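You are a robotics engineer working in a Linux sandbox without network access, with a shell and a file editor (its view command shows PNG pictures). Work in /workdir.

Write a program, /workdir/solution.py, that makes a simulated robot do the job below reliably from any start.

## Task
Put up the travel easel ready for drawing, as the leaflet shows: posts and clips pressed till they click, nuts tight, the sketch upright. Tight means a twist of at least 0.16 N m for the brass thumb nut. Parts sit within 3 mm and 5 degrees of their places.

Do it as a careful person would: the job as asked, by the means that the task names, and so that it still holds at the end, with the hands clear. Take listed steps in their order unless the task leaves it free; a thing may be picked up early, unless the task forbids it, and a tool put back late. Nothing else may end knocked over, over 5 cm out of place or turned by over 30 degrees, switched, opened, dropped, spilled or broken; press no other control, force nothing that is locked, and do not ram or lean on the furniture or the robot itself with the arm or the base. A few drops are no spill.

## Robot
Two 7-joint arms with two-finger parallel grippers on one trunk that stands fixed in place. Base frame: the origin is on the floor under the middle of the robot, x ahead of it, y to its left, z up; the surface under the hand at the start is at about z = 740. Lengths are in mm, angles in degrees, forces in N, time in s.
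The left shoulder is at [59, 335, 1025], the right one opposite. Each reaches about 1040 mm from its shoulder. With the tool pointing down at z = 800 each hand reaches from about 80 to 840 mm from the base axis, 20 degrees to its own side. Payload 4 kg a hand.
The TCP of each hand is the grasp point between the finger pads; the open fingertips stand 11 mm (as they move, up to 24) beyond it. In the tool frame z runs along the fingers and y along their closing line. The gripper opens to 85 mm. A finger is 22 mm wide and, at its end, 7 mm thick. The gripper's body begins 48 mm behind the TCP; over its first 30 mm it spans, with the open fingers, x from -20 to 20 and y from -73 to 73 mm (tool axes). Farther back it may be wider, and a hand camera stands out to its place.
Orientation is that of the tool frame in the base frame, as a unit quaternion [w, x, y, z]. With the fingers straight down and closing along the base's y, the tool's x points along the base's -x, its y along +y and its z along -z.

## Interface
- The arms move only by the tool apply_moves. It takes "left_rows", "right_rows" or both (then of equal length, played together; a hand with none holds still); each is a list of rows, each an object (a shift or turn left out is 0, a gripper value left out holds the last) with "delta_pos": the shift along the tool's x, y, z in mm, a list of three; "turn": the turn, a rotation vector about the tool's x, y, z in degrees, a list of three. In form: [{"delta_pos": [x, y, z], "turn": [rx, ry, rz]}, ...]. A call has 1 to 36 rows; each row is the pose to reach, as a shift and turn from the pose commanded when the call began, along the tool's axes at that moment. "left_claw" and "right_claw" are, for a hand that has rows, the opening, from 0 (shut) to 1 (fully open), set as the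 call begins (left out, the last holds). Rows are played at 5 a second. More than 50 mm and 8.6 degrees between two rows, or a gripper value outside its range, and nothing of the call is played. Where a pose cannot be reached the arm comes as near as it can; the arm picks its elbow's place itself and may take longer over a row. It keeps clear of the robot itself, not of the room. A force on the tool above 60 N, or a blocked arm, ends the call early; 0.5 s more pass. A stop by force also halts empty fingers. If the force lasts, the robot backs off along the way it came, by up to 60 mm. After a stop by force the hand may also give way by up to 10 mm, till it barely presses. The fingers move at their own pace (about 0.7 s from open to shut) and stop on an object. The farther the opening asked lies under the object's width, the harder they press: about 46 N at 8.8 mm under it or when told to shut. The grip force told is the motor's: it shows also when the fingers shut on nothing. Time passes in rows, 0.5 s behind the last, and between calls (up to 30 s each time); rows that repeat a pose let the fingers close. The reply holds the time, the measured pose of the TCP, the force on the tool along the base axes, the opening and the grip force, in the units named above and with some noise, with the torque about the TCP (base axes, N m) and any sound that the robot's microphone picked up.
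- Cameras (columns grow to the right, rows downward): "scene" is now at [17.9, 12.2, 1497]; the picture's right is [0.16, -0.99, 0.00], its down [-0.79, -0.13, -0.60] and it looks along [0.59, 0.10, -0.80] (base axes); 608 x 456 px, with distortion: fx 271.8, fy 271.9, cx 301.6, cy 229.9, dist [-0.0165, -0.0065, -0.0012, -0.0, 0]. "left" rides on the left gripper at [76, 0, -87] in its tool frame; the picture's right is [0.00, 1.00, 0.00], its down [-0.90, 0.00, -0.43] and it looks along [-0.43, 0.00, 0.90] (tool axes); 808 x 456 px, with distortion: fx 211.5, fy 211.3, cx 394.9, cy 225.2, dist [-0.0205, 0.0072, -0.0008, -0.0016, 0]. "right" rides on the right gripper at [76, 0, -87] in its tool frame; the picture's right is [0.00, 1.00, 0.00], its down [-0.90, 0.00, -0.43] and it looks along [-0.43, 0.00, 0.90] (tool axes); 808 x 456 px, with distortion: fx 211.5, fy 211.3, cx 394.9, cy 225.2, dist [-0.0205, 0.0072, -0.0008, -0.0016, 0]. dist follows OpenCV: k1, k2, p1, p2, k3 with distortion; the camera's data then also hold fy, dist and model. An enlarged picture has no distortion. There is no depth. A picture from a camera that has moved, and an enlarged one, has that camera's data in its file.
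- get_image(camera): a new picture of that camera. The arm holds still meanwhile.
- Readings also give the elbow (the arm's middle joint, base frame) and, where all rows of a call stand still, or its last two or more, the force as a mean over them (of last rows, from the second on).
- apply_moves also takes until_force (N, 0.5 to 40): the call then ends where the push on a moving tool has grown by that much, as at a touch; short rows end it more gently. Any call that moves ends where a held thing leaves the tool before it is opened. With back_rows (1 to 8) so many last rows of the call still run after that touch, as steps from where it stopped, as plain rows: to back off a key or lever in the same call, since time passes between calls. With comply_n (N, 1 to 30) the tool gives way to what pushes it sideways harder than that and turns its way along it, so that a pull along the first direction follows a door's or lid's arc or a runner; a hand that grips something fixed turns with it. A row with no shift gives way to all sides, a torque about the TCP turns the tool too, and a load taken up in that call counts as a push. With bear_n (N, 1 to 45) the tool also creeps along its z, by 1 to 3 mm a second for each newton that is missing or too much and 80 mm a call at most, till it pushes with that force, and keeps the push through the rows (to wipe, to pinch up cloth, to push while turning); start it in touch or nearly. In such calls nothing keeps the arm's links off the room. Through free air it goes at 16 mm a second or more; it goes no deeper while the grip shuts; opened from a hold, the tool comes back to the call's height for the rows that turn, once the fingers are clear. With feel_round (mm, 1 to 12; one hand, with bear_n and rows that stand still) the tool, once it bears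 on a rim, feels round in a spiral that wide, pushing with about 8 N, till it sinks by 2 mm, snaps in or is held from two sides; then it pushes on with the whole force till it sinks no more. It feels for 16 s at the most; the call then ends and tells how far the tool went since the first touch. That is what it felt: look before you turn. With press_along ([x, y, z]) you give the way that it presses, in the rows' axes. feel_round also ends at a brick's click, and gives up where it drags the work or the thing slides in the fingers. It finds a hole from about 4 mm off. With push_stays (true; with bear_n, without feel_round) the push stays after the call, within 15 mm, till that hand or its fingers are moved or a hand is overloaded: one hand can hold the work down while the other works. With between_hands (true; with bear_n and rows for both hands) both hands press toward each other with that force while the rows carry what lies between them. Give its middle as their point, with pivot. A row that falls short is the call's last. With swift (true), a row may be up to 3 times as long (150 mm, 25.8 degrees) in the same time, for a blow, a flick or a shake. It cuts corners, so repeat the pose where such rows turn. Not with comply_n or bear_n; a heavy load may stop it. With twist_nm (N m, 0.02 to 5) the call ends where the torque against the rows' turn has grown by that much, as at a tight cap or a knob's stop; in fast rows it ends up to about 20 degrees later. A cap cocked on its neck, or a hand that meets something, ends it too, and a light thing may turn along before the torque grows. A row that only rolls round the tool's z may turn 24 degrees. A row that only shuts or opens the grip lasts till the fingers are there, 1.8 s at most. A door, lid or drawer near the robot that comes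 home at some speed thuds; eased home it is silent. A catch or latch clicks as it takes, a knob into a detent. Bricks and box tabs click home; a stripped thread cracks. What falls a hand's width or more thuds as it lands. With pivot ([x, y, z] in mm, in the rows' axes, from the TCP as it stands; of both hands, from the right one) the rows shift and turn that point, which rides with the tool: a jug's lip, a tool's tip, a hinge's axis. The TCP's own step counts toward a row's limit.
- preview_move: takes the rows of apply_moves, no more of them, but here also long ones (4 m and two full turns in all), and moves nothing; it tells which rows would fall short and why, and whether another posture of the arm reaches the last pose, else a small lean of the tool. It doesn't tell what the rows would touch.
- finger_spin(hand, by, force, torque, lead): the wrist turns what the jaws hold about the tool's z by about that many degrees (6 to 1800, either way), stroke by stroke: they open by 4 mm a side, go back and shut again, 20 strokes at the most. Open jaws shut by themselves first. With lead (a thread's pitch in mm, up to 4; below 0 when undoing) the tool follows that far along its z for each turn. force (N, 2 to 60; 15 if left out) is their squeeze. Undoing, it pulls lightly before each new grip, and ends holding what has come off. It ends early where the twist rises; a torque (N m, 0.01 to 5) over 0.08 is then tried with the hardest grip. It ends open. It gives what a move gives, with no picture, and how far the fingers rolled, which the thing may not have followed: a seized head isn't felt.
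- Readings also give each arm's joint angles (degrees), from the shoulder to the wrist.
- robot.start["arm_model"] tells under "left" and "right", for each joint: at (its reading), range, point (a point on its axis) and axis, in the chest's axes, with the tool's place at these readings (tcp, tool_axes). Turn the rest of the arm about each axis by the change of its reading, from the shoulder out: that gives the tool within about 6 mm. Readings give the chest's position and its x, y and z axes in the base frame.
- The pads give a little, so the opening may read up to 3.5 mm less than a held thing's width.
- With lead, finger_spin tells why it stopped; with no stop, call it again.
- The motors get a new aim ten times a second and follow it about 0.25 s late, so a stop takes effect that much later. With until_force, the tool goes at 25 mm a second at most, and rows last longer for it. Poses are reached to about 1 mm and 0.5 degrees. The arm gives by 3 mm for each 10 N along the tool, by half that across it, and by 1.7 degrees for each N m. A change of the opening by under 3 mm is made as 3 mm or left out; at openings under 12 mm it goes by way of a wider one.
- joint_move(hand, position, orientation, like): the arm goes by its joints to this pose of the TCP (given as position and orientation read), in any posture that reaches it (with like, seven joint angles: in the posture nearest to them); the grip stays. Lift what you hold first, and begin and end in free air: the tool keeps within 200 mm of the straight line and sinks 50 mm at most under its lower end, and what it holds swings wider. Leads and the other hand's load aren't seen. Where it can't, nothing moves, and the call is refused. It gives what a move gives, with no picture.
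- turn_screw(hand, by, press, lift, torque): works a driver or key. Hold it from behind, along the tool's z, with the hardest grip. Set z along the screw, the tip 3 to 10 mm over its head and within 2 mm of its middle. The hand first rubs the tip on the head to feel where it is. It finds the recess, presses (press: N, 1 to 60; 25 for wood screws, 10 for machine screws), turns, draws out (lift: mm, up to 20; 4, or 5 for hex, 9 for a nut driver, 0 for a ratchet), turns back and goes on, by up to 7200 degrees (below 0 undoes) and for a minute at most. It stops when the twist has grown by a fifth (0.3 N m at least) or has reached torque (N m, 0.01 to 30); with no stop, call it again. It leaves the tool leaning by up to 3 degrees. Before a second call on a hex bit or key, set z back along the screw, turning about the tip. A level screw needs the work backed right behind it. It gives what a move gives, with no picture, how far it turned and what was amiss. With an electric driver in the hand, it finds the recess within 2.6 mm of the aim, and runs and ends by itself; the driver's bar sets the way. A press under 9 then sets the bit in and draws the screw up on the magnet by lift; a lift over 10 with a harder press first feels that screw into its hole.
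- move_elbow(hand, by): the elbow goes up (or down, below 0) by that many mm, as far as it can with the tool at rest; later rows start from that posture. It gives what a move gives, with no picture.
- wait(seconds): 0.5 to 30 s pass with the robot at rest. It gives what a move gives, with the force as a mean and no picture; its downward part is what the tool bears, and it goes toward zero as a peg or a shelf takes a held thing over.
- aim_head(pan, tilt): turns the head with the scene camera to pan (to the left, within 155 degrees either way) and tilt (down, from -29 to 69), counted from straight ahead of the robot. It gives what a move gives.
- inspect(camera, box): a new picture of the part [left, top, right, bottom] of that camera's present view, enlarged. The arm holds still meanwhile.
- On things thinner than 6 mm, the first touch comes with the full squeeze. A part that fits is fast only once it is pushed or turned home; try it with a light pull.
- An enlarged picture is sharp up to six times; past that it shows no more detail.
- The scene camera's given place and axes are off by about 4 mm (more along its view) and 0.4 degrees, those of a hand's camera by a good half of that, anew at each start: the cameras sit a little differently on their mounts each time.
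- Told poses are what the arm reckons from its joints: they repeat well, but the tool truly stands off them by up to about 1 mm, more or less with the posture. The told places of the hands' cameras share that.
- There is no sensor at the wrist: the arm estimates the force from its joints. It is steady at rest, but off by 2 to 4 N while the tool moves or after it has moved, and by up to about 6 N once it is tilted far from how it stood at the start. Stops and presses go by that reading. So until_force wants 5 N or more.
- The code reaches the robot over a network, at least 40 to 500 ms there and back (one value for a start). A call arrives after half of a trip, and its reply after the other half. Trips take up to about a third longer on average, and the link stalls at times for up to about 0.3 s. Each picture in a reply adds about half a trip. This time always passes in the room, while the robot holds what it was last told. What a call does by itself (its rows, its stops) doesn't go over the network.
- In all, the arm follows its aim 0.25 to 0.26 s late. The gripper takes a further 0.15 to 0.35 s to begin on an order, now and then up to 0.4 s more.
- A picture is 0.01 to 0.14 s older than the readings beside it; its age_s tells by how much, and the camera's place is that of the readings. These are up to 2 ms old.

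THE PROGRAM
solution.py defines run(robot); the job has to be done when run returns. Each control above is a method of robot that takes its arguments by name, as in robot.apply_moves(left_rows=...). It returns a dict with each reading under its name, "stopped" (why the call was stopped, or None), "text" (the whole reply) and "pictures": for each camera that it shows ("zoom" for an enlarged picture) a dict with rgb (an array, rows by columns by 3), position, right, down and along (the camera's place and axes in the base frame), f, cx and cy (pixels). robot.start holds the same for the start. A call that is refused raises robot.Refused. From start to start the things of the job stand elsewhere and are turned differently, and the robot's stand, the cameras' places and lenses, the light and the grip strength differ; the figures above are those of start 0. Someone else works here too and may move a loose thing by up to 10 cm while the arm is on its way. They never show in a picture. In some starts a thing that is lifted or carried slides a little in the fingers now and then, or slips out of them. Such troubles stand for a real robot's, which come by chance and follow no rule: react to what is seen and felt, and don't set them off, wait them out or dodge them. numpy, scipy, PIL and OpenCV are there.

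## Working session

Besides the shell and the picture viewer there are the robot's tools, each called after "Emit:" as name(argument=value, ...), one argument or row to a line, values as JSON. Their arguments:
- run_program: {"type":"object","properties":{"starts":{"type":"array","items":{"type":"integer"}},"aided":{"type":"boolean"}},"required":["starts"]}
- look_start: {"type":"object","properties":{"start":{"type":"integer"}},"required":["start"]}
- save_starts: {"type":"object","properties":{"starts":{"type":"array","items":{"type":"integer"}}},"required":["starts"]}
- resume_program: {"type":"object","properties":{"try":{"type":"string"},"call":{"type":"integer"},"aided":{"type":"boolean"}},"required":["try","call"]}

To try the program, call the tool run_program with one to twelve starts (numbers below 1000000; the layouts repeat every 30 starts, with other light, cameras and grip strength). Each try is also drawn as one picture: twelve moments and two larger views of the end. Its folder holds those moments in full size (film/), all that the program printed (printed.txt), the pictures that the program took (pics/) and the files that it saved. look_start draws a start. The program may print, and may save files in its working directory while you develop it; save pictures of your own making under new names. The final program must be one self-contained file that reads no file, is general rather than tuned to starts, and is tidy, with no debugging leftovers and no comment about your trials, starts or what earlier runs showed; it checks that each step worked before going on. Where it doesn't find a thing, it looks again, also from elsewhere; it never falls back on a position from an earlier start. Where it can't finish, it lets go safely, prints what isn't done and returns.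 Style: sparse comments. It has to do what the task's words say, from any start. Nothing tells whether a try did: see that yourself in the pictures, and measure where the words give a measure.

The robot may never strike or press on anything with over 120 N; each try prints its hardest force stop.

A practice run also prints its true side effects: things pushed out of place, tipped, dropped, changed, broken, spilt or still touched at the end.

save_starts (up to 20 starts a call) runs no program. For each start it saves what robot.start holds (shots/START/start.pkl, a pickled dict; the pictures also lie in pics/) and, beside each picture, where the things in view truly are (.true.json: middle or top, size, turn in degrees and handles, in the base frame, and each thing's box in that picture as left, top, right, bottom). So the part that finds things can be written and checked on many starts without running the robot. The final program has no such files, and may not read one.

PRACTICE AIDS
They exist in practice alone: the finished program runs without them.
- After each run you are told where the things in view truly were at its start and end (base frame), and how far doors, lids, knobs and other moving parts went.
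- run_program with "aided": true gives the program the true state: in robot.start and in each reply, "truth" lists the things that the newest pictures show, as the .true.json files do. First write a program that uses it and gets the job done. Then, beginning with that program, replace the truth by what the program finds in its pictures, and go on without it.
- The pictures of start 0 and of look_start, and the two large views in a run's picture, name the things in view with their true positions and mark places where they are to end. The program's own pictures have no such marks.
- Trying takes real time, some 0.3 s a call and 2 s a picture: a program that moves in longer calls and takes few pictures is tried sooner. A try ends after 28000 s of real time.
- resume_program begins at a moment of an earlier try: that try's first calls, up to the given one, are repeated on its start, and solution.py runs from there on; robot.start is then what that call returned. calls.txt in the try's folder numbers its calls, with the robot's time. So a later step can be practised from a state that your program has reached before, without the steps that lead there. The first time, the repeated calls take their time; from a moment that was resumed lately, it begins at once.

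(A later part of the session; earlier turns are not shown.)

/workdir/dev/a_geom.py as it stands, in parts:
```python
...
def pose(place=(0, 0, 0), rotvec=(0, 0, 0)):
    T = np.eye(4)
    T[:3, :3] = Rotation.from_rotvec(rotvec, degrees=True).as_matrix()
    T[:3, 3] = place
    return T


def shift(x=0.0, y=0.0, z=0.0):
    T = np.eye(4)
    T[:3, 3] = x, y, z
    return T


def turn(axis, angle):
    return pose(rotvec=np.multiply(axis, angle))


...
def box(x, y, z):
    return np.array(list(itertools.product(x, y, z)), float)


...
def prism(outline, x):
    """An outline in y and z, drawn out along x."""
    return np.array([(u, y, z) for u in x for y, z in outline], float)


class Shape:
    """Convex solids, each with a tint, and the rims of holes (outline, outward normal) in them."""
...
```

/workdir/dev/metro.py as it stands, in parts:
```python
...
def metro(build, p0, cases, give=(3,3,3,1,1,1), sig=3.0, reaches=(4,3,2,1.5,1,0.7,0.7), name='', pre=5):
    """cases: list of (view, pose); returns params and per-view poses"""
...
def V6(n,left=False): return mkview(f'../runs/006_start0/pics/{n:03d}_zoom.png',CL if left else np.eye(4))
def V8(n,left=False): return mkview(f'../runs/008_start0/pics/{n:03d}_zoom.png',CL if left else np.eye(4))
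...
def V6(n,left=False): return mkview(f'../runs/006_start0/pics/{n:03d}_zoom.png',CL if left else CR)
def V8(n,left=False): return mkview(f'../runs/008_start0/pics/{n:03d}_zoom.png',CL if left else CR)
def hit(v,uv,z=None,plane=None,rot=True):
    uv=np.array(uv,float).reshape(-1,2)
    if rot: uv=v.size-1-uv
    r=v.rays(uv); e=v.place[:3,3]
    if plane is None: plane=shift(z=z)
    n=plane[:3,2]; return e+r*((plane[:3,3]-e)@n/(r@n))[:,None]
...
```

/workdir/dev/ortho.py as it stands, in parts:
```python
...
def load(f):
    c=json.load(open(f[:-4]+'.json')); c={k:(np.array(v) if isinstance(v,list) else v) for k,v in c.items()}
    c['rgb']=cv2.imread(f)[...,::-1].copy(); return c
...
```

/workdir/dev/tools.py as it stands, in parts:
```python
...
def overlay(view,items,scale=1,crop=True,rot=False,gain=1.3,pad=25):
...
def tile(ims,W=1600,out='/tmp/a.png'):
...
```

```bash
cd /workdir/dev; cat tools.py; cat probe_lib.py; cat metro.py; cat m5.py; cat mont.py
```

```text
import sys, os, json, pickle, glob
D=os.path.dirname(os.path.abspath(__file__))
for f in ('a_geom.py','b_models.py','c_vision.py'):
    exec(compile(open(os.path.join(D,f)).read(),f,'exec'))
np.set_printoptions(precision=2,suppress=True,linewidth=160)
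def loadpic(f):
    c=json.load(open(f[:-4]+'.json')); c={k:(np.array(v) if isinstance(v,list) else v) for k,v in c.items()}
    c['rgb']=cv2.imread(f)[...,::-1].copy(); return c
def mkview(f,corr=np.eye(4),grey=(118,121,124)):
    c=loadpic(f); v=View(c,frame(c['position'],c['down'],c['along'])@corr,grey); v.rgb=c['rgb']; return v
def overlay(view,items,scale=1,crop=True,rot=False,gain=1.3,pad=25):
    im=np.clip(view.image*120*gain,0,255).astype('u1')[...,::-1].copy() if not hasattr(view,'rgb') else np.clip(view.rgb[...,::-1]*float(gain),0,255).astype('u1')
    im=cv2.resize(im,None,fx=scale,fy=scale,interpolation=cv2.INTER_CUBIC); U=[]
    for k,(sh,T) in enumerate(items):
        rows,outl,_=visible_edges(view,sh,T,[(s,t,0) for j,(s,t) in enumerate(items) if j!=k])
        uv=(view.project(carry(T,rows[:,:3]))[0]+0.5)*scale-0.5; U.append(uv)
        for p,o in zip(uv,outl): cv2.circle(im,tuple((p*16).astype(int)),12,(0,255,0) if o else (255,0,255),-1,cv2.LINE_AA,4)
    U=np.vstack(U) if U else []
    if crop and len(U):
        a=np.maximum(U.min(0)-pad,0).astype(int); b=(U.max(0)+pad).astype(int); im=im[a[1]:b[1],a[0]:b[0]]
    return np.ascontiguousarray(im[::-1,::-1]) if rot else im
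def tile(ims,W=1600,out='/tmp/a.png'):
    rows=[[]]; w=0
    for i in ims:
        i=i[:,:W]
        if w+i.shape[1]>W: rows.append([]); w=0
        rows[-1].append(i); w+=i.shape[1]+3
    R=[]
    for r in rows:
        if not r: continue
        H=max(i.shape[0] for i in r); m=np.hstack([np.pad(i,((0,H-i.shape[0]+3),(0,3),(0,0))) for i in r])[:,:W]
        R.append(np.pad(m,((0,0),(0,W-m.shape[1]),(0,0))))
    cv2.imwrite(out,np.vstack(R))
def show(T): return f"{np.round(T[:3,3],2)} yaw {heading(T[:3,0]):.2f} tilt {angle(T[:3,2],Z):.2f}"
import pickle, time
DOWN = turn(Y, 180)
MOUNT = frame((75.6, 0, -86), (-0.9027, 0, -0.4303), (-0.4303, 0, 0.9027))
LOG = []
class P:
    def __init__(s, robot):
        s.r = robot; s.last = robot.start
    def T(s, h):
        w, x, y, z = s.last[h + '_orientation']
        return pose(s.last[h + '_position'], Rotation.from_quat([x, y, z, w]).as_rotvec(degrees=True))
    def call(s, name, **k):
        r = getattr(s.r, name)(**k)
        if 'left_position' in r: s.last = r
        LOG.append((name, k, {a: b for a, b in r.items() if a not in ('pictures', 'truth')}, {c: {a: b for a, b in p.items() if a != 'rgb'} for c, p in r.get('pictures', {}).items()}))
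        return r
    def rows(s, h, poses):
        B = inv(s.T(h))
        return [dict(delta_pos=(B @ T)[:3, 3].tolist(), turn=rotvec(B @ T).tolist()) for T in poses]
    def play(s, h, poses, claw=None, **k):
        for i in range(0, len(poses), 20):
            a = {h + '_rows': s.rows(h, poses[i:i + 20])}
            if claw is not None: a[h + '_claw'] = claw / 85
            r = s.call('apply_moves', **a, **k)
            if r['stopped'] or apart(s.T(h), poses[i:i + 20][-1])[0] > 5: break
        e = apart(s.T(h), poses[-1])
        if e[0] > 3 or r['stopped']: print('SHORT', h, np.round(poses[-1][:3, 3]), np.round(e, 1), r['stopped'])
        return r
    def line(s, h, T, step=40, **k):
        return s.play(h, blend(s.T(h), T, step, 7.5), **k)
    def go(s, h, T, up=1010, show=False):
        A = s.T(h)
        A1 = moved(A, Z * max(0, up - A[2, 3])); B1 = moved(T, Z * max(0, up - T[2, 3]))
        roll = rotvec(inv(pose(rotvec=swing(A[:3, 2], T[:3, 2])) @ A) @ T)[2]
        for laps in (0, -1 if roll > 0 else 1):
            poses = blend(A, A1, 40) + blend(A1, B1, 40, 7.5, laps) + blend(B1, T, 40)
            r = s.call('preview_move', **{h + '_rows': s.rows(h, poses[::-3][::-1])})
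            if show or 'short' in r['text']: print('preview', laps, r['text'][:420].replace('\n', '|'), list(r.keys())[:6])
            if 'short by' not in r['text']: break
        s.play(h, poses)
        print(h, np.round(T[:3, 3]), s.last[h + '_joint angles'])
    def zoom(s, h, pt, k):
        c = carry(inv(s.T(h) @ MOUNT), pt)
        u, v = 394.9 + 211.5 * c[0] / c[2], 225.2 + 211.3 * c[1] / c[2]
        w, hh = 404 / k, 228 / k
        u = np.clip(u, w, 808 - w); v = np.clip(v, hh, 456 - hh)
        return s.call('inspect', camera=h, box=[int(u - w), int(v - hh), int(u + w), int(v + hh)])
    def shot(s, h, name, pt, az, lean, dist, k, up=1010, roll=0):
        T = turn(Z, az) @ turn(Y, -lean) @ DOWN @ turn(Z, roll)
        C = T @ MOUNT
        s.go(h, moved(T, np.array(pt) - C[:3, 2] * dist - C[:3, 3]), up)
        s.call('wait', seconds=0.5)
        s.zoom(h, pt, k); print('SHOT', name)
from tools import *
from scipy.spatial import cKDTree
def metro(build, p0, cases, give=(3,3,3,1,1,1), sig=3.0, reaches=(4,3,2,1.5,1,0.7,0.7), name='', pre=5):
    """cases: list of (view, pose); returns params and per-view poses"""
    keys=list(p0); p=np.array([p0[k] for k in keys],float); start=p.copy()
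    sh=build(**p0)
    poses=[Fit(sh,T,[v],give=give,reach=pre).pose for v,T in cases]; ch=np.zeros((len(cases),6))
    for reach in reaches:
        sh=build(**dict(zip(keys,p))); E=sh.edges
        def feat(E): return np.c_[E[:,:3],30*(E[:,6:9]+E[:,9:12]),50*E[:,12]]
        disp=[]
        for i in range(len(p)):
            q=p.copy(); q[i]+=0.1; E2=build(**dict(zip(keys,q))).edges
            j=cKDTree(feat(E2)).query(feat(E))[1]; d=E2[j,:3]-E[:,:3]; d-=(d*E2[j,3:6]).sum(1)[:,None]*E2[j,3:6]
            d[np.linalg.norm(d,axis=1)>0.6]=0; disp.append(d/0.1)
        disp=np.array(disp); tree=cKDTree(E[:,:3])
        n=len(p)+6*len(cases); H=np.zeros((n,n)); g=np.zeros(n)
        for c,((v,_),T) in enumerate(zip(cases,poses)):
            pts,pl,w,px=find_edges(v,sh,T,[],reach); idx=tree.query(pts)[1]
            P=carry(T,pts); miss=(P*pl[:,:3]).sum(1)+pl[:,3]; mid=carry(T,sh.middle)
            J=np.zeros((len(P),n)); J[:,:len(p)]=np.einsum('pnk,nk->np',disp[:,idx],pl[:,:3]@T[:3,:3])
            a=len(p)+6*c; J[:,a:a+3]=pl[:,:3]; J[:,a+3:a+6]=np.radians(np.cross(P-mid,pl[:,:3]))
            tr=w/(1+(miss/(0.5*reach))**2)**2/(0.1**2+px**2)
            H+=J.T*tr@J; g+=J.T@(tr*miss); pr=1/np.square(give); H[a:a+6,a:a+6]+=np.diag(pr); g[a:a+6]+=pr*ch[c]
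        H[:len(p),:len(p)]+=np.eye(len(p))/sig**2; g[:len(p)]+=(p-start)/sig**2
        d=-np.linalg.solve(H,g); p+=d[:len(p)]
        for c in range(len(cases)):
            x=d[len(p)+6*c:][:6]; ch[c]+=x; m=shift(*carry(poses[c],sh.middle)); poses[c]=m@pose(x[:3],x[3:])@inv(m)@poses[c]
    sd=np.sqrt(np.diag(np.linalg.inv(H)))[:len(p)]
    print(name,' '.join(f'{k}={a:.2f}({s:.2f})' for k,a,s in zip(keys,p,sd)))
    sh=build(**dict(zip(keys,p)))
    for (v,_),T in zip(cases,poses):
        f=Fit(sh,T,[v],give=give,reach=1); print('    ',show(T),round(f.support,2),round(f.tint,2))
    return sh,poses
CL=pose((2.2,-0.65,-0.65),(0.24,0.05,-0.15))
def V6(n,left=False): return mkview(f'../runs/006_start0/pics/{n:03d}_zoom.png',CL if left else np.eye(4))
def V8(n,left=False): return mkview(f'../runs/008_start0/pics/{n:03d}_zoom.png',CL if left else np.eye(4))
E0=pose((603,119,740),Z*-96.85)@shift(-36)
CR=pose((1.3,0.25,0.2),(0,0.06,-0.04))
def V6(n,left=False): return mkview(f'../runs/006_start0/pics/{n:03d}_zoom.png',CL if left else CR)
def V8(n,left=False): return mkview(f'../runs/008_start0/pics/{n:03d}_zoom.png',CL if left else CR)
def hit(v,uv,z=None,plane=None,rot=True):
    uv=np.array(uv,float).reshape(-1,2)
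    if rot: uv=v.size-1-uv
    r=v.rays(uv); e=v.place[:3,3]
    if plane is None: plane=shift(z=z)
    n=plane[:3,2]; return e+r*((plane[:3,3]-e)@n/(r@n))[:,None]
def tri(pairs):
    A=np.zeros((3,3)); b=np.zeros(3)
    for v,uv in pairs:
        r=unit(v.rays(v.size-1-np.array([uv],float))[0]); M=np.eye(3)-np.outer(r,r); A+=M; b+=M@v.place[:3,3]
    return np.linalg.solve(A,b)
from metro import *
ims=[]
G=(3,3,.5,.2,.2,2)
def run(build,p0,cases,name,sc=1,nshow=9,give=G,**k):
    sh,ps=metro(build,p0,cases,name=name,give=give,**k)
    for (v,_),T in list(zip(cases,ps))[:nshow]: ims.append(overlay(v,[(sh,T)],sc,rot=True,gain=1.3,pad=12))
print('clip corner',tri([(V6(68),(583,178)),(V8(60),(415,199))]),tri([(V6(68),(572,258)),(V8(60),(274,199))]),tri([(V6(68),(555,384)),(V8(60),(263,378))]))
def clip(hl,ow,th,top,wl,fl,fo):
    solids = [(box((-hl, hl), (0, top), (-ow, ow)), 'black')]
    for side in (-1, 1):
        wall = [(0, ow-th), (0, ow), (-wl, ow-th), (-wl, ow)]; flare = [(-wl, ow-th), (-wl, ow), (-fl, fo-th), (-fl, fo)]
        solids += [(prism(np.multiply(part, (1, side)), (-hl, hl)), 'black') for part in (wall, flare)]
    return Shape(solids, step=0.5)
C=pose((719.5,-118.5,768),Z*-101)@turn(X,90)
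run(clip,dict(hl=19,ow=9.3,th=1.6,top=1.6,wl=21,fl=28,fo=11.5),[(V6(68),C),(V8(60),C),(V6(80),C)],'clip',reaches=(1.5,1,0.7,0.5,0.5),nshow=2,pre=3,give=(3,3,1,.2,.2,2))
def ledge(t,y0,lx,ly,hr,hx):
    solids = [(box((-140, 140), (y0, y0+42), (0, t)), 'wood'),(box((-lx, lx), (y0, ly), (t, 25)), 'wood')]
    return Shape(solids, [(circle(hr, t, (x, 0)), Z) for x in (-hx, hx)])
Lg=pose((553,393,740),Z*3)
run(ledge,dict(t=19,y0=-22,lx=97.5,ly=-18,hr=3.8,hx=115),[(V8(39,1),Lg),(V6(113,1),Lg),(V6(119,1),Lg),(V6(124,1),Lg),(V6(130,1),Lg),(V6(107,1),Lg)],'ledge',nshow=1,reaches=(2,1.5,1,.7,.7))
def arm(sy,h1,h2,hr,t):
    solids = [(box((-10, 10), (-91, 97), (0, t)), 'wood'),(lathe((3, t), (3, 43.2), (2.3, 44), at=(0, sy), n=12), 'brass')]
    return Shape(solids, [(circle(hr, 0, (0, y)), -Z) for y in (h1, h2)],step=.6)
A=pose((392,-270,740),Z*171)@shift(y=-3)
AU=frame((480,-30-13,1080),(0,0,-1),(0,-1,0)); AU=frame((480,-30+27,1080),(0,0,-1),(0,-1,0))@shift(y=-3)
run(arm,dict(sy=-67.5,h1=-75,h2=75,hr=4.8,t=14),[(V6(56),A),(V6(62),A)],'arm',nshow=1,reaches=(2,1.5,1,.7,.7))
run(arm,dict(sy=-67.5,h1=-75,h2=75,hr=4.8,t=14),[(V8(80,1),AU)],'armU',nshow=1,give=(3,3,3,2,2,2),reaches=(2,1.5,1,.7,.7))
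def nut(r,c,hr,h): return Shape([(lathe((r-c, 0), (r, c), (r, h-c), (r-c, h)), 'brass')],[(circle(hr, h), Z)], step=0.5)
run(nut,dict(r=11.8,c=1,hr=3.2,h=13),[(V6(26),pose((449,-60,740)))],'nut',reaches=(1.5,1,.7,.5))
def board(t,n0,n1,n2,n3,ny,cx,cw,c0,c1):
    solids = [(box((-140, 140), (0, ny), (0, t)), 'pale')]
    for low, high in (((-140, -n0), (-140, -n1)), ((-n2, n2), (-n3, n3)), ((n0, 140), (n1, 140))):
        solids.append((np.vstack([box(low, (ny,), (0, t)), box(high, (157,), (0, t))]), 'pale'))
    solids += [(box((x - cw, x + cw), (c0, c1), (-8, 0)), 'wood') for x in (-cx, cx)]
    return Shape(solids, step=1.0)
B=pose((518,534,746),Z*-6)@turn(X,90)@shift(z=1)
print('cleat',carry(inv(B),hit(V8(31,1),[(265,180),(273,175),(303,252),(313,251),(545,177),(530,177),(512,251),(525,251)],plane=B@shift(z=-8))))
run(board,dict(t=6,n0=84,n1=88,n2=44,n3=41,ny=150,cx=100,cw=4,c0=20,c1=110),[(V8(31,1),B),(V6(136,1),B),(V6(124,1),B)],'board',nshow=1,give=(3,3,.5,1,1,2))
def holder(l,w,h,hs): return Shape([(box((-l, l), (-w, w), (0, h)), 'pale')], [(oblong((x - hs, x + hs), (-hs, hs), h), Z) for x in (-72,72)], step=1.0)
H=pose((580,-215,740))
run(holder,dict(l=96,w=20,h=20,hs=7.6),[(V6(38),H),(V8(55),H),(V6(20),H),(V6(32),H)],'holder',nshow=1)
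def er(a,b,h): return Shape([(box((-a, a), (-b, b), (0, h)), 'blue')], step=0.8)
run(er,dict(a=7,b=20,h=26),[(V6(93),pose((705,-315,740),Z*-69))],'eraser')
def bot(r,h1,h2,r2,cr,c0,c1,c2,t0,t1): return Shape([(lathe((r-1.5, 0), (r, 2), (r, h1), (r2, h2), (8, c0)), None),(lathe((cr, c0), (cr, c1), (t0, c2)), 'white'),(lathe((t0, c2), (t1, 72), n=12), 'white')], step=0.7)
run(bot,dict(r=14.5,h1=38,h2=43,r2=12,cr=10,c0=45,c1=57,c2=60,t0=5,t1=3),[(V6(87),pose((493,-360,740)))],'bottle',reaches=(2,1,.7,.5))
def pen(r,a):
    along = turn(Y, 90) @ turn(Z, 30)
    return Shape([(carry(along, lathe((r, -86), (r, a), n=6)), 'green'),(carry(along, lathe((3.5, a), (1, 82), n=12)), 'pale'),(carry(along, lathe((1, 82), (0.3, 86), n=6)), None)])
Pn=pose((439,185,755.5),Z*-84)
run(pen,dict(r=4,a=68),[(V6(101,1),Pn),(V8(28,1),Pn)],'pencil',nshow=1)
print('cradle top',carry(inv(Pn),hit(V6(101,1),[(207,243),(238,243),(205,204),(242,202),(531,181),(567,181),(551,221),(586,219)],z=757)))
print('cradle foot',carry(inv(Pn),hit(V6(101,1),[(206,313),(246,312),(553,287),(588,286)],z=740)))
print('rack foot',carry(inv(B),hit(V6(124,1),[(305,343),(505,343)],z=740)),carry(inv(B),hit(V8(31,1),[(339,278),(492,277)],z=740)),carry(inv(B),hit(V6(130,1),[(350,279),(473,279)],z=740)))
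print('rack wall',carry(inv(B),hit(V6(124,1),[(305,307),(505,305)],plane=B@shift(z=64))),carry(inv(B),hit(V8(31,1),[(336,254),(492,251)],plane=B@shift(z=-5))))
tile(ims)
import sys, cv2, numpy as np
# mont.py out cols scale rot files...
out, cols, sc, rot = sys.argv[1], int(sys.argv[2]), float(sys.argv[3]), int(sys.argv[4])
ims=[]
for f in sys.argv[5:]:
    im=cv2.imread(f)
    if rot: im=np.ascontiguousarray(im[::-1,::-1])
    im=cv2.resize(im,None,fx=sc,fy=sc,interpolation=cv2.INTER_AREA if sc<1 else cv2.INTER_CUBIC)
    cv2.putText(im,f.split('/')[-1][:-4],(3,13),0,0.45,(0,255,255),1)
    ims.append(im)
H=max(i.shape[0] for i in ims); W=max(i.shape[1] for i in ims)
rows=(len(ims)+cols-1)//cols
M=np.zeros((rows*H,cols*W,3),np.uint8)
for k,i in enumerate(ims): M[k//cols*H:k//cols*H+i.shape[0],k%cols*W:k%cols*W+i.shape[1]]=i
cv2.imwrite(out,M)
```

View /workdir/start0/pics/000_scene.png

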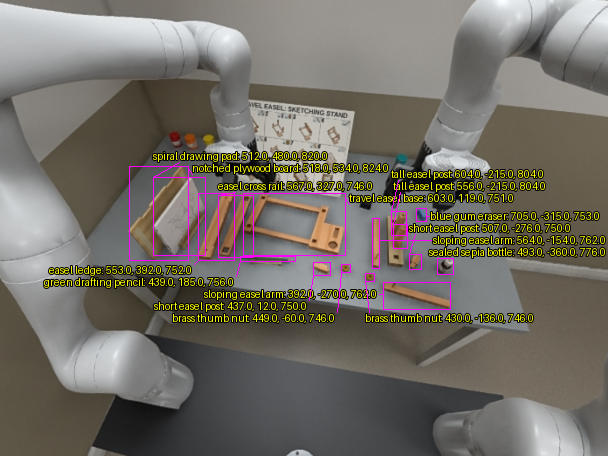

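```bash
cd /workdir; ls runs/005_start0 runs/005_start0/pics | head -80; ls shots/0 shots/0/pics; python -c "
import json
d=json.load(open('shots/0/pics/000_scene.true.json'))
for t in (d if isinstance(d,list) else d.items()): print(t)
"
```

```text
runs/005_start0:
calls.txt
film
film.png
pics
printed.txt
solution.py

runs/005_start0/pics:
000_left.json
000_left.png
000_right.json
000_right.png
000_scene.json
000_scene.png
005_left.json
005_left.png
006_zoom.json
006_zoom.png
007_zoom.json
007_zoom.png
008_zoom.json
008_zoom.png
009_zoom.json
009_zoom.png
010_zoom.json
010_zoom.png
011_zoom.json
011_zoom.png
012_zoom.json
012_zoom.png
013_zoom.json
013_zoom.png
014_zoom.json
014_zoom.png
015_zoom.json
015_zoom.png
016_zoom.json
016_zoom.png
017_zoom.json
017_zoom.png
shots/0:
pics
start.pkl

shots/0/pics:
000_left.json
000_left.png
000_left.true.json
000_right.json
000_right.png
000_right.true.json
000_scene.json
000_scene.png
000_scene.true.json
('time_s', 0.0)
('things', [{'name': 'travel easel base', 'centre': [603.0, 119.0, 751.0], 'size': [328.0, 180.0, 22.0], 'yaw': -97.0, 'tilt': 0, 'foot_top_z': [740.0, 762.0], 'box': [243, 193, 345, 255]}, {'name': 'easel cross rail', 'centre': [567.0, 327.0, 746.0], 'size': [266.0, 34.0, 12.0], 'yaw': -1.0, 'tilt': 0, 'foot_top_z': [740.0, 752.0], 'box': [218, 195, 253, 257]}, {'name': 'sloping easel arm', 'centre': [392.0, -270.0, 762.0], 'size': [20.0, 188.0, 44.0], 'yaw': 171.0, 'tilt': 0, 'foot_top_z': [740.0, 784.0], 'box': [383, 282, 450, 309]}, {'name': 'sloping easel arm', 'centre': [564.0, -154.0, 762.0], 'size': [20.0, 188.0, 44.0], 'yaw': -91.0, 'tilt': 0, 'foot_top_z': [740.0, 784.0], 'box': [372, 218, 379, 268]}, {'name': 'easel ledge', 'centre': [553.0, 392.0, 752.0], 'size': [280.0, 42.0, 25.0], 'yaw': 3.0, 'tilt':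 0, 'foot_top_z': [740.0, 765.0], 'box': [198, 193, 234, 260]}, {'name': 'notched plywood board', 'centre': [518.0, 534.0, 824.0], 'size': [280.0, 14.0, 157.0], 'yaw': -6.0, 'tilt': 0, 'foot_top_z': [746.0, 903.0], 'box': [129, 166, 188, 260]}, {'name': 'spiral drawing pad', 'centre': [512.0, 480.0, 820.0], 'size': [212.0, 9.0, 148.0], 'yaw': -6.0, 'tilt': 0, 'foot_top_z': [746.0, 894.0], 'box': [153, 177, 205, 255]}, {'name': 'green drafting pencil', 'centre': [439.0, 185.0, 756.0], 'size': [172.0, 8.0, 7.0], 'yaw': -84.0, 'tilt': 0, 'foot_top_z': [752.0, 759.0], 'box': [240, 256, 295, 261]}, {'name': 'blue gum eraser', 'centre': [705.0, -315.0, 753.0], 'size': [40.0, 14.0, 26.0], 'yaw': -159.0, 'tilt': 0, 'foot_top_z': [740.0, 766.0], 'box': [416, 208, 426, 221]}, {'name': 'sealed sepia bottle', 'centre': [493.0, -360.0, 776.0], 'size': [29.0, 29.0, 72.0], 'yaw': 12.0, 'tilt': 0, 'foot_top_z': [740.0, 812.0], 'box': [437, 258, 453, 274]}, {'name': 'short easel post', 'centre': [507.0, -276.0, 750.0], 'size': [20.0, 20.0, 56.0], 'yaw': 178.0, 'tilt': 90, 'foot_top_z': [740.0, 760.0], 'box': [409, 254, 421, 269]}, {'name': 'short easel post', 'centre': [437.0, 12.0, 750.0], 'size': [20.0, 20.0, 56.0], 'yaw': 104.0, 'tilt': 90, 'foot_top_z': [740.0, 760.0], 'box': [313, 262, 330, 275]}, {'name': 'tall easel post', 'centre': [556.0, -215.0, 804.0], 'size': [26.0, 20.0, 120.0], 'yaw': 0.0, 'tilt': 0, 'foot_top_z': [744.0, 864.0], 'box': [393, 224, 407, 248]}, {'name': 'tall easel post', 'centre': [604.0, -215.0, 804.0], 'size': [26.0, 20.0, 120.0], 'yaw': -90.0, 'tilt': 0, 'foot_top_z': [744.0, 864.0], 'box': [391, 211, 406, 235]}, {'name': 'brass thumb nut', 'centre': [430.0, -136.0, 746.0], 'size': [24.0, 24.0, 13.0], 'yaw': 179.0, 'tilt': 0, 'foot_top_z': [740.0, 753.0],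 'box': [365, 273, 374, 281]}, {'name': 'brass thumb nut', 'centre': [449.0, -60.0, 746.0], 'size': [24.0, 24.0, 13.0], 'yaw': -145.0, 'tilt': 0, 'foot_top_z': [740.0, 753.0], 'box': [341, 264, 350, 272]}])
```

```bash
cd /workdir; python dev/mont.py /tmp/a.png 3 0.66 1 runs/005_start0/pics/00[6-9]_zoom.png runs/005_start0/pics/01[0-7]_zoom.png; cat runs/005_start0/printed.txt | head -30
```

```text
time_s: 6.2
left_position: [699.8, 195.2, 1040.1]
left_orientation: [0.463, -0.001, 0.886, 0.002]
left_wrist_force: [-1.7, -2.2, -0.6]
left_wrist_torque: [0.18, -0.11, 0.22]
left_width: 85.2
left_gripper_force: 0.1
left_joint angles: [7.7, 23.9, -15.9, 105.2, 97.9, 22.4, 73.8]
left_elbow: [228.0, 313.1, 1409.9]
right_position: [400.3, -400.3, 1099.9]
right_orientation: [-0.001, -0.002, 1.0, 0.0]
right_wrist_force: [0.5, -0.5, 0.9]
right_wrist_torque: [0.1, -0.11, 0.06]
right_width: 85.2
right_gripper_force: 0.2
right_joint angles: [-69.0, 15.3, -73.0, 90.0, 14.7, 85.6, 175.6]
right_elbow: [88.1, -432.0, 1432.0]
left joints allow a turn about the tool's z of: [100.0, -250.0]
chest position: [0.2, -0.1, 1024.6]
chest axes: [[1.0, 0.0, -0.0001], [0.0, 1.0, 0.0], [0.0001, 0.0, 1.0]]
head pan, tilt: [9.4, 53.0]
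```

View /tmp/a.png

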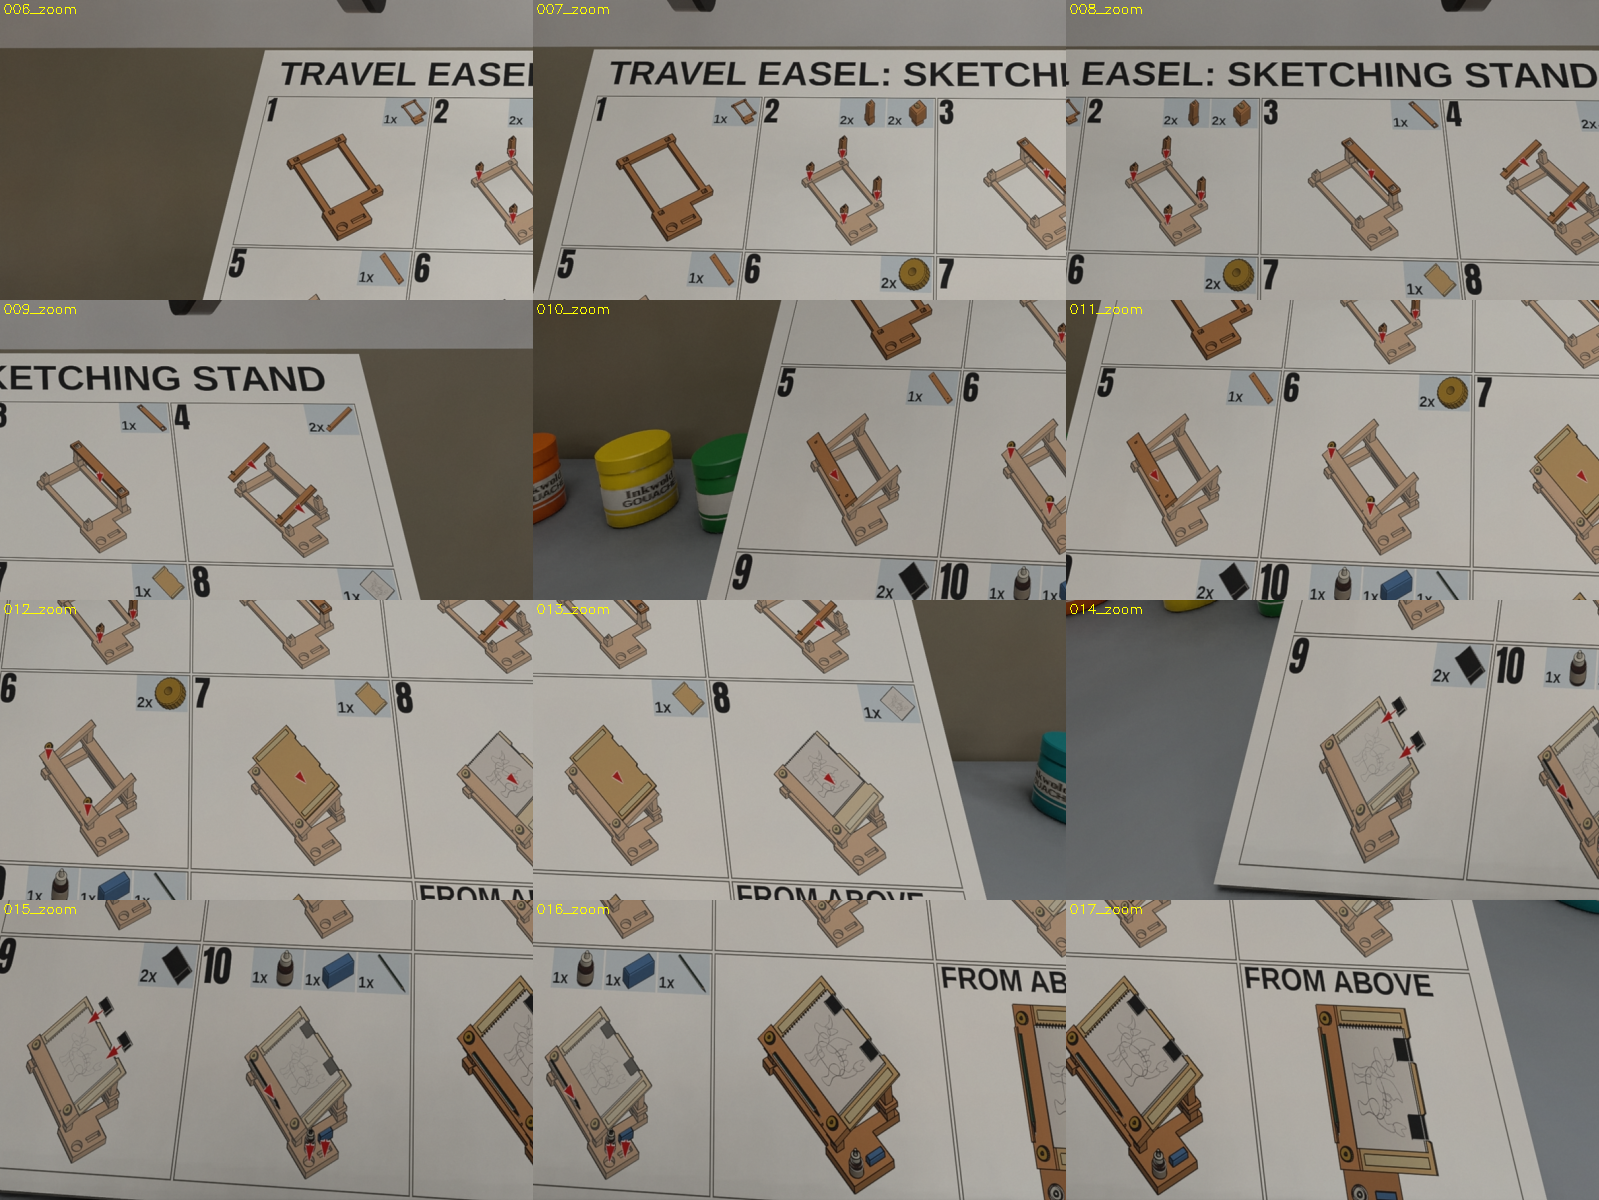

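```bash
cd /workdir; python -c "
import pickle,numpy as np
s=pickle.load(open('shots/0/start.pkl','rb'))
print(s.keys())
for h in ('left','right'):
    m=s['arm_model'][h]
    print(h,{k:v for k,v in m.items() if k!='joints'} if isinstance(m,dict) else m)
    for j in m['joints']: print('  ',j)
L=pickle.load(open('runs/008_start0/log.pkl','rb'))
seen=set()
for n,k,r,p in L:
    if n in seen: continue
    seen.add(n); print(n,list(r.keys()),p); print(r['text'][:300])
for i in range(0,30,3):
    s=pickle.load(open(f'shots/{i}/start.pkl','rb')); print(i,s['left_position'],s['right_position'],s['left_joint angles'][6],s['right_joint angles'][6],s['head pan, tilt'],s['chest position'],s['pictures']['scene']['position'])
"
```

```text
dict_keys(['stopped', 'text', 'time_s', 'left_position', 'left_orientation', 'left_wrist_force', 'left_wrist_torque', 'left_width', 'left_gripper_force', 'left_joint angles', 'left_elbow', 'right_position', 'right_orientation', 'right_wrist_force', 'right_wrist_torque', 'right_width', 'right_gripper_force', 'right_joint angles', 'right_elbow', 'chest position', 'chest axes', 'head pan, tilt', 'pictures', 'arm_model'])
left {'at': [-10.16, 25.14, -35.78, 86.69, 15.06, 73.04, 152.53], 'range': [[-175.0, 175.0], [-126.0, 126.0], [-175.0, 175.0], [2.0, 145.0], [-175.0, 175.0], [-117.0, 117.0], [-175.0, 175.0]], 'point': [[60.0, 330.0, -128.4], [59.1, 335.3, 0.0], [145.9, 357.3, 190.4], [231.5, 367.4, 382.5], [406.0, 269.8, 323.2], [495.8, 222.9, 292.3], [495.7, 222.8, 124.9]], 'axis': [[0.0, 0.0, -1.0], [-0.1763, 0.9843, 0.0], [0.4182, 0.0749, 0.9053], [0.378, 0.8919, -0.2484], [0.8488, -0.441, -0.2918], [0.4611, 0.8874, 0.0001], [0.0, 0.0001, -1.0]], 'slides': [False, False, False, False, False, False, False], 'tcp': [495.7, 222.8, -17.2], 'tool_axes':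 [[-1.0, -0.0003, 0.0], [-0.0003, 1.0, 0.0001], [0.0, 0.0001, -1.0]]}Traceback (most recent call last):
  File "<string>", line 8, in <module>
    for j in m['joints']: print('  ',j)
             ~^^^^^^^^^^
KeyError: 'joints'
```

```bash
cd /workdir; ls runs/008_start0/pics/*zoom.png runs/006_start0/pics/*zoom.png | tr '\n' ' '; cat dev/p3.py
```

```text
runs/006_start0/pics/007_zoom.png runs/006_start0/pics/014_zoom.png runs/006_start0/pics/020_zoom.png runs/006_start0/pics/026_zoom.png runs/006_start0/pics/032_zoom.png runs/006_start0/pics/038_zoom.png runs/006_start0/pics/044_zoom.png runs/006_start0/pics/050_zoom.png runs/006_start0/pics/056_zoom.png runs/006_start0/pics/062_zoom.png runs/006_start0/pics/068_zoom.png runs/006_start0/pics/075_zoom.png runs/006_start0/pics/080_zoom.png runs/006_start0/pics/087_zoom.png runs/006_start0/pics/093_zoom.png runs/006_start0/pics/101_zoom.png runs/006_start0/pics/107_zoom.png runs/006_start0/pics/113_zoom.png runs/006_start0/pics/119_zoom.png runs/006_start0/pics/124_zoom.png runs/006_start0/pics/130_zoom.png runs/006_start0/pics/136_zoom.png runs/008_start0/pics/007_zoom.png runs/008_start0/pics/011_zoom.png runs/008_start0/pics/017_zoom.png runs/008_start0/pics/022_zoom.png runs/008_start0/pics/026_zoom.png runs/008_start0/pics/028_zoom.png runs/008_start0/pics/031_zoom.png runs/008_start0/pics/039_zoom.png runs/008_start0/pics/055_zoom.png runs/008_start0/pics/060_zoom.png runs/008_start0/pics/080_zoom.png runs/008_start0/pics/082_zoom.png runs/008_start0/pics/086_zoom.png def run(robot):
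    t0 = time.time()
    b = P(robot)
    try:
        b.go('right', pose((430, -330, 1100)) @ DOWN, show=True)
        # hand-eye views of the base, left
        for az in (0, 60, 150, -100, -160):
            b.shot('left', 'base', [600, 155, 762], az, -10 if abs(az) < 90 else -25, 300, 1.6)
        b.zoom('left', carry(b.T('left'), [0, 0, 0]), 3)
        b.go('left', pose((500, 640, 950)) @ turn(Z, -96) @ turn(Y, -10) @ DOWN, up=1020); b.zoom('left', [520, 540, 810], 1.6)
        b.shot('left', 'ledge end', [420, 385, 752], 3, 45, 200, 6)
        b.go('left', pose((450, 330, 1050)) @ DOWN)
        b.shot('right', 'tall side', [580, -215, 800], 90, 50, 260, 2.6)
        b.shot('right', 'clip end', [733, -108, 753], 82, 45, 200, 6)
        b.go('right', pose((430, -330, 1100)) @ DOWN)
        # pick the arm, show its underside and the gripper
        G = pose((392, -270, 740 + 27)) @ turn(Z, 81) @ DOWN
        b.go('right', moved(G, Z * 80))
        b.line('right', moved(G, Z * 80), claw=45)
        b.line('right', G)
        b.call('apply_moves', right_rows=[{}], right_claw=0); print(b.last['text'])
        b.line('right', moved(G, Z * 100))
        b.call('get_image', camera='right')
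        H = pose((480, -30, 1080)) @ turn(X, 90) @ turn(Z, 90) @ DOWN
        b.go('right', H, up=1080)
        b.shot('left', 'arm underside', [480, -20, 1080], -90, 64.5, 280, 2.5, up=1080)
        b.call('aim_head', pan=-5, tilt=45)
        b.call('inspect', camera='scene', box=[250, 120, 490, 300])
        b.go('right', H @ turn(Z, 90), up=1080)
        b.call('inspect', camera='scene', box=[250, 120, 490, 300])
    finally:
        pickle.dump(LOG, open('log.pkl', 'wb')); print('real', time.time() - t0)
```

```bash
cd /workdir; python -c "
import pickle,numpy as np
s=pickle.load(open('shots/0/start.pkl','rb'))
print(s['arm_model']['right'])
L=pickle.load(open('runs/008_start0/log.pkl','rb'))
seen=set()
for n,k,r,p in L:
    if n in seen: continue
    seen.add(n); print(n,list(r.keys())[:8],p); print(r['text'][:200])
for i in range(0,30,3):
    s=pickle.load(open(f'shots/{i}/start.pkl','rb')); print(i,s['left_position'],s['right_position'],s['left_joint angles'][6],s['right_joint angles'][6],s['head pan, tilt'],s['chest position'],s['pictures']['scene']['position'])
"
```

```text
{'at': [-8.64, 17.68, -45.01, 84.05, 12.49, 83.46, 143.73], 'range': [[-175.0, 175.0], [-126.0, 126.0], [-175.0, 175.0], [2.0, 145.0], [-175.0, 175.0], [-117.0, 117.0], [-175.0, 175.0]], 'point': [[60.0, -330.0, -128.4], [59.2, -335.3, 0.0], [121.4, -351.2, 200.4], [181.0, -355.7, 402.3], [344.0, -227.6, 379.7], [428.6, -165.0, 367.5], [428.3, -164.9, 200.1]], 'axis': [[0.0, 0.0, 1.0], [0.1502, 0.9887, 0.0], [-0.3002, 0.0456, -0.9528], [-0.5599, 0.8002, 0.2148], [-0.7992, -0.59, 0.1148], [-0.594, 0.8045, 0.0], [0.0007, 0.0006, 1.0]], 'slides': [False, False, False, False, False, False, False], 'tcp': [428.2, -165.0, 58.0], 'tool_axes': [[-1.0, -0.0029, 0.0007], [-0.0029, 1.0, -0.0006], [-0.0007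, -0.0006, -1.0]]}
preview_move ['stopped', 'text', 'every row is in reach'] {}
every row is in reach
apply_moves ['stopped', 'text', 'time_s', 'left_position', 'left_orientation', 'left_wrist_force', 'left_wrist_torque', 'left_width'] {}
time_s: 2.2
left_position: [495.8, 222.9, 1007.6]
left_orientation: [0.0, 0.0, 1.0, 0.0]
left_wrist_force: [-0.1, -0.1, 0.0]
left_wrist_torque: [0.01, -0.02, 0.01]
left_width: 85.2
left_gripper_force:
wait ['stopped', 'text', 'time_s', 'left_position', 'left_orientation', 'left_wrist_force', 'left_mean force', 'left_wrist_torque'] {}
time_s: 5.5
left_position: [579.2, 154.6, 953.2]
left_orientation: [-0.087, 0.0, 0.996, 0.002]
left_wrist_force: [-0.7, -2.4, 0.3]
left_mean force: [-0.74, -2.34, 0.32]
left_wrist_torque: [0.29, -0.12
inspect ['stopped', 'text', '1.57 times; it has an f, cx and cy of its own'] {'zoom': {'position': array([ 519.5,  153.8, 1051.2]), 'right': array([-6.0e-04,  1.0e+00,  2.4e-03]), 'down': array([ 9.634e-01, -1.000e-04,  2.681e-01]), 'along': array([ 0.2681,  0.0025, -0.9634]), 'f': 331.9, 'cx': 402.1, 'cy': 227.9, 'age_s': 0.104}}
1.57 times; it has an f, cx and cy of its own
get_image ['stopped', 'text', 'taken'] {'right': {'position': array([ 382.5, -345.3,  951.6]), 'right': array([-0.9886,  0.1508,  0.0012]), 'down': array([0.1366, 0.8922, 0.4305]), 'along': array([ 0.0638,  0.4258, -0.9025]), 'f': 211.5, 'cx': 394.9, 'cy': 225.2, 'fy': 211.3, 'dist': array([-0.0205,  0.0072, -0.0008, -0.0016,  0.    ]), 'model': 'radial', 'age_s': 0.091}}
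taken
aim_head ['stopped', 'text', 'time_s', 'left_position', 'left_orientation', 'left_wrist_force', 'left_wrist_torque', 'left_width'] {}
time_s: 102.3
left_position: [479.8, 150.8, 1111.5]
left_orientation: [0.379, 0.598, 0.599, -0.375]
left_wrist_force: [-0.8, 0.1, -2.0]
left_wrist_torque: [-0.06, -0.03, 0.05]
left_width: 85.2
left_gr
0 [495.8, 222.9, 1007.6] [428.1, -165.0, 1082.9] 152.5 143.7 [9.4, 53.0] [0.1, -0.1, 1024.6] [  17.9   12.2 1497. ]
3 [505.6, 199.2, 989.4] [480.2, -254.5, 1048.7] 149.3 138.0 [5.3, 52.4] [0.1, 0.0, 1024.8] [  19.1    7.  1497.7]
6 [449.8, 94.5, 1052.9] [460.3, -288.6, 1076.1] 141.3 142.4 [3.3, 59.2] [0.0, 0.1, 1024.7] [  12.1    3.8 1489.3]
9 [373.8, 44.6, 1027.7] [431.3, -454.5, 1086.3] 136.2 -146.8 [-2.3, 55.0] [-0.1, -0.1, 1024.7] [  16.8   -2.9 1494.4]
12 [512.4, 272.1, 1027.2] [525.9, -135.8, 1017.0] 142.2 141.3 [9.8, 46.4] [-0.1, 0.0, 1024.9] [  23.8   13.9 1506. ]
15 [476.5, 260.1, 1073.1] [447.6, -105.6, 1033.2] 155.2 138.5 [17.7, 62.8] [-0.3, -0.0, 1024.8] [   4.8   19.5 1485.1]
18 [453.2, 77.7, 1076.8] [493.5, -459.5, 990.6] 141.6 -143.7 [-5.6, 52.7] [0.0, -0.1, 1024.6] [  18.8   -7.3 1497.3]
21 [537.2, 85.0, 1003.5] [476.3, -413.0, 1090.3] 141.8 -149.8 [4.0, 54.3] [0.1, 0.2, 1024.8] [  17.3    5.2 1495.3]
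24 [374.1, 37.7, 1057.6] [535.5, -528.8, 996.7] 129.7 -141.8 [2.4, 59.0] [0.2, -0.0, 1024.8] [  12.4    2.9 1489.5]
27 [485.6, 244.4, 1076.2] [510.7, -186.1, 1000.7] 142.5 141.3 [16.2, 54.3] [-0.1, 0.1, 1024.8] [  14.5   20.5 1495.2]
```

```bash
cd /workdir; python dev/mont.py /tmp/a.png 2 0.95 0 runs/008_start0/pics/08[026]_zoom.png runs/008_start0/pics/060_zoom.png
```

```text
(no output)
```

View /tmp/a.png

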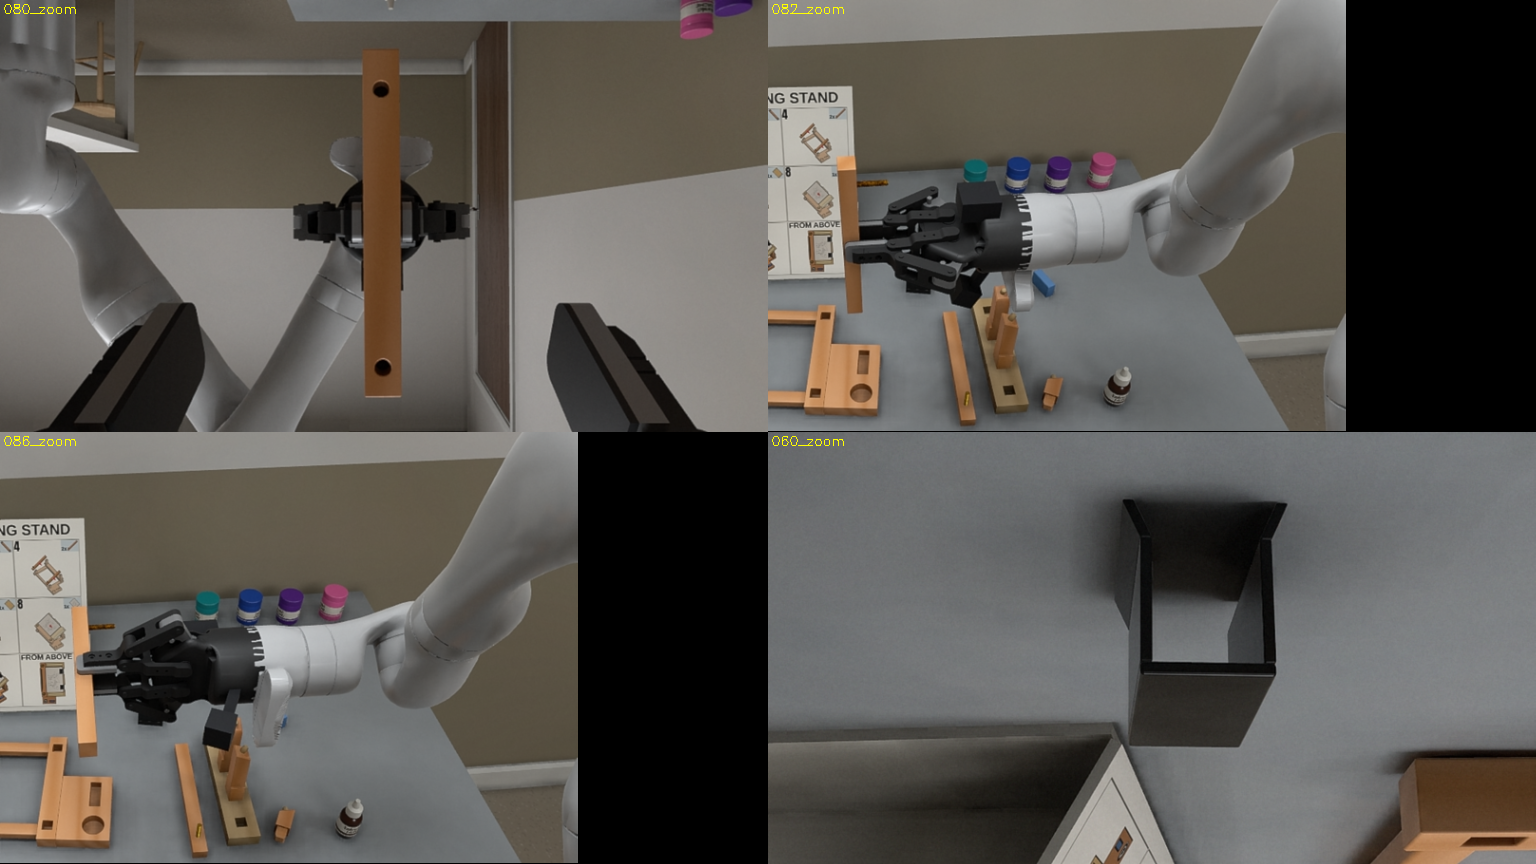

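```bash
cd /workdir/dev; cat > m6.py <<'E'
from metro import *
ims=[]
G=(3,3,.5,.2,.2,2)
def run(build,p0,cases,name,sc=1,nshow=9,give=G,**k):
    sh,ps=metro(build,p0,cases,name=name,give=give,**k)
    for (v,_),T in list(zip(cases,ps))[:nshow]: ims.append(overlay(v,[(sh,T)],sc,rot=True,gain=1.6,pad=12))
def clip(hl,ow,th,top,wl,fl,fo):
    solids = [(box((-hl, hl), (0, top), (-ow, ow)), 'black')]
    for side in (-1, 1):
        wall = [(0, ow-th), (0, ow), (-wl, ow-th), (-wl, ow)]; flare = [(-wl, ow-th), (-wl, ow), (-fl, fo-th), (-fl, fo)]
        solids += [(prism(np.multiply(part, (1, side)), (-hl, hl)), 'black') for part in (wall, flare)]
    return Shape(solids, step=0.5)
v=V8(60)
print(hit(v,[(415,199),(274,199),(263,378),(434,378),(403,338),(277,338)],z=766))
C=pose((721.8,-135.85,764.5),Z*-100.8)@shift(-18)@turn(X,90)
run(clip,dict(hl=18,ow=9.3,th=1.6,top=1.5,wl=19,fl=24.5,fo=11.4),[(V6(68),C),(V8(60),C)],'clip',reaches=(1.5,1,0.7,0.5,0.5),nshow=2,pre=1.5,give=(2,2,.5,.2,.2,2),sc=2)
tile(ims)
E
python m6.py
```

```text
[[ 731.2  -137.08  766.  ]
 [ 712.55 -134.35  766.  ]
 [ 709.28 -188.11  766.  ]
 [ 725.12 -190.39  766.  ]
 [ 723.48 -181.07  766.  ]
 [ 710.98 -179.26  766.  ]]
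clip hl=18.07(0.06) ow=9.17(0.04) th=1.51(0.03) top=1.61(0.05) wl=18.58(0.17) fl=24.51(0.11) fo=11.77(0.04)
     [ 725.72 -118.37  764.11] yaw -101.18 tilt 90.05 0.74 0.95
     [ 724.89 -124.04  766.55] yaw -101.81 tilt 90.12 0.97 0.89
```

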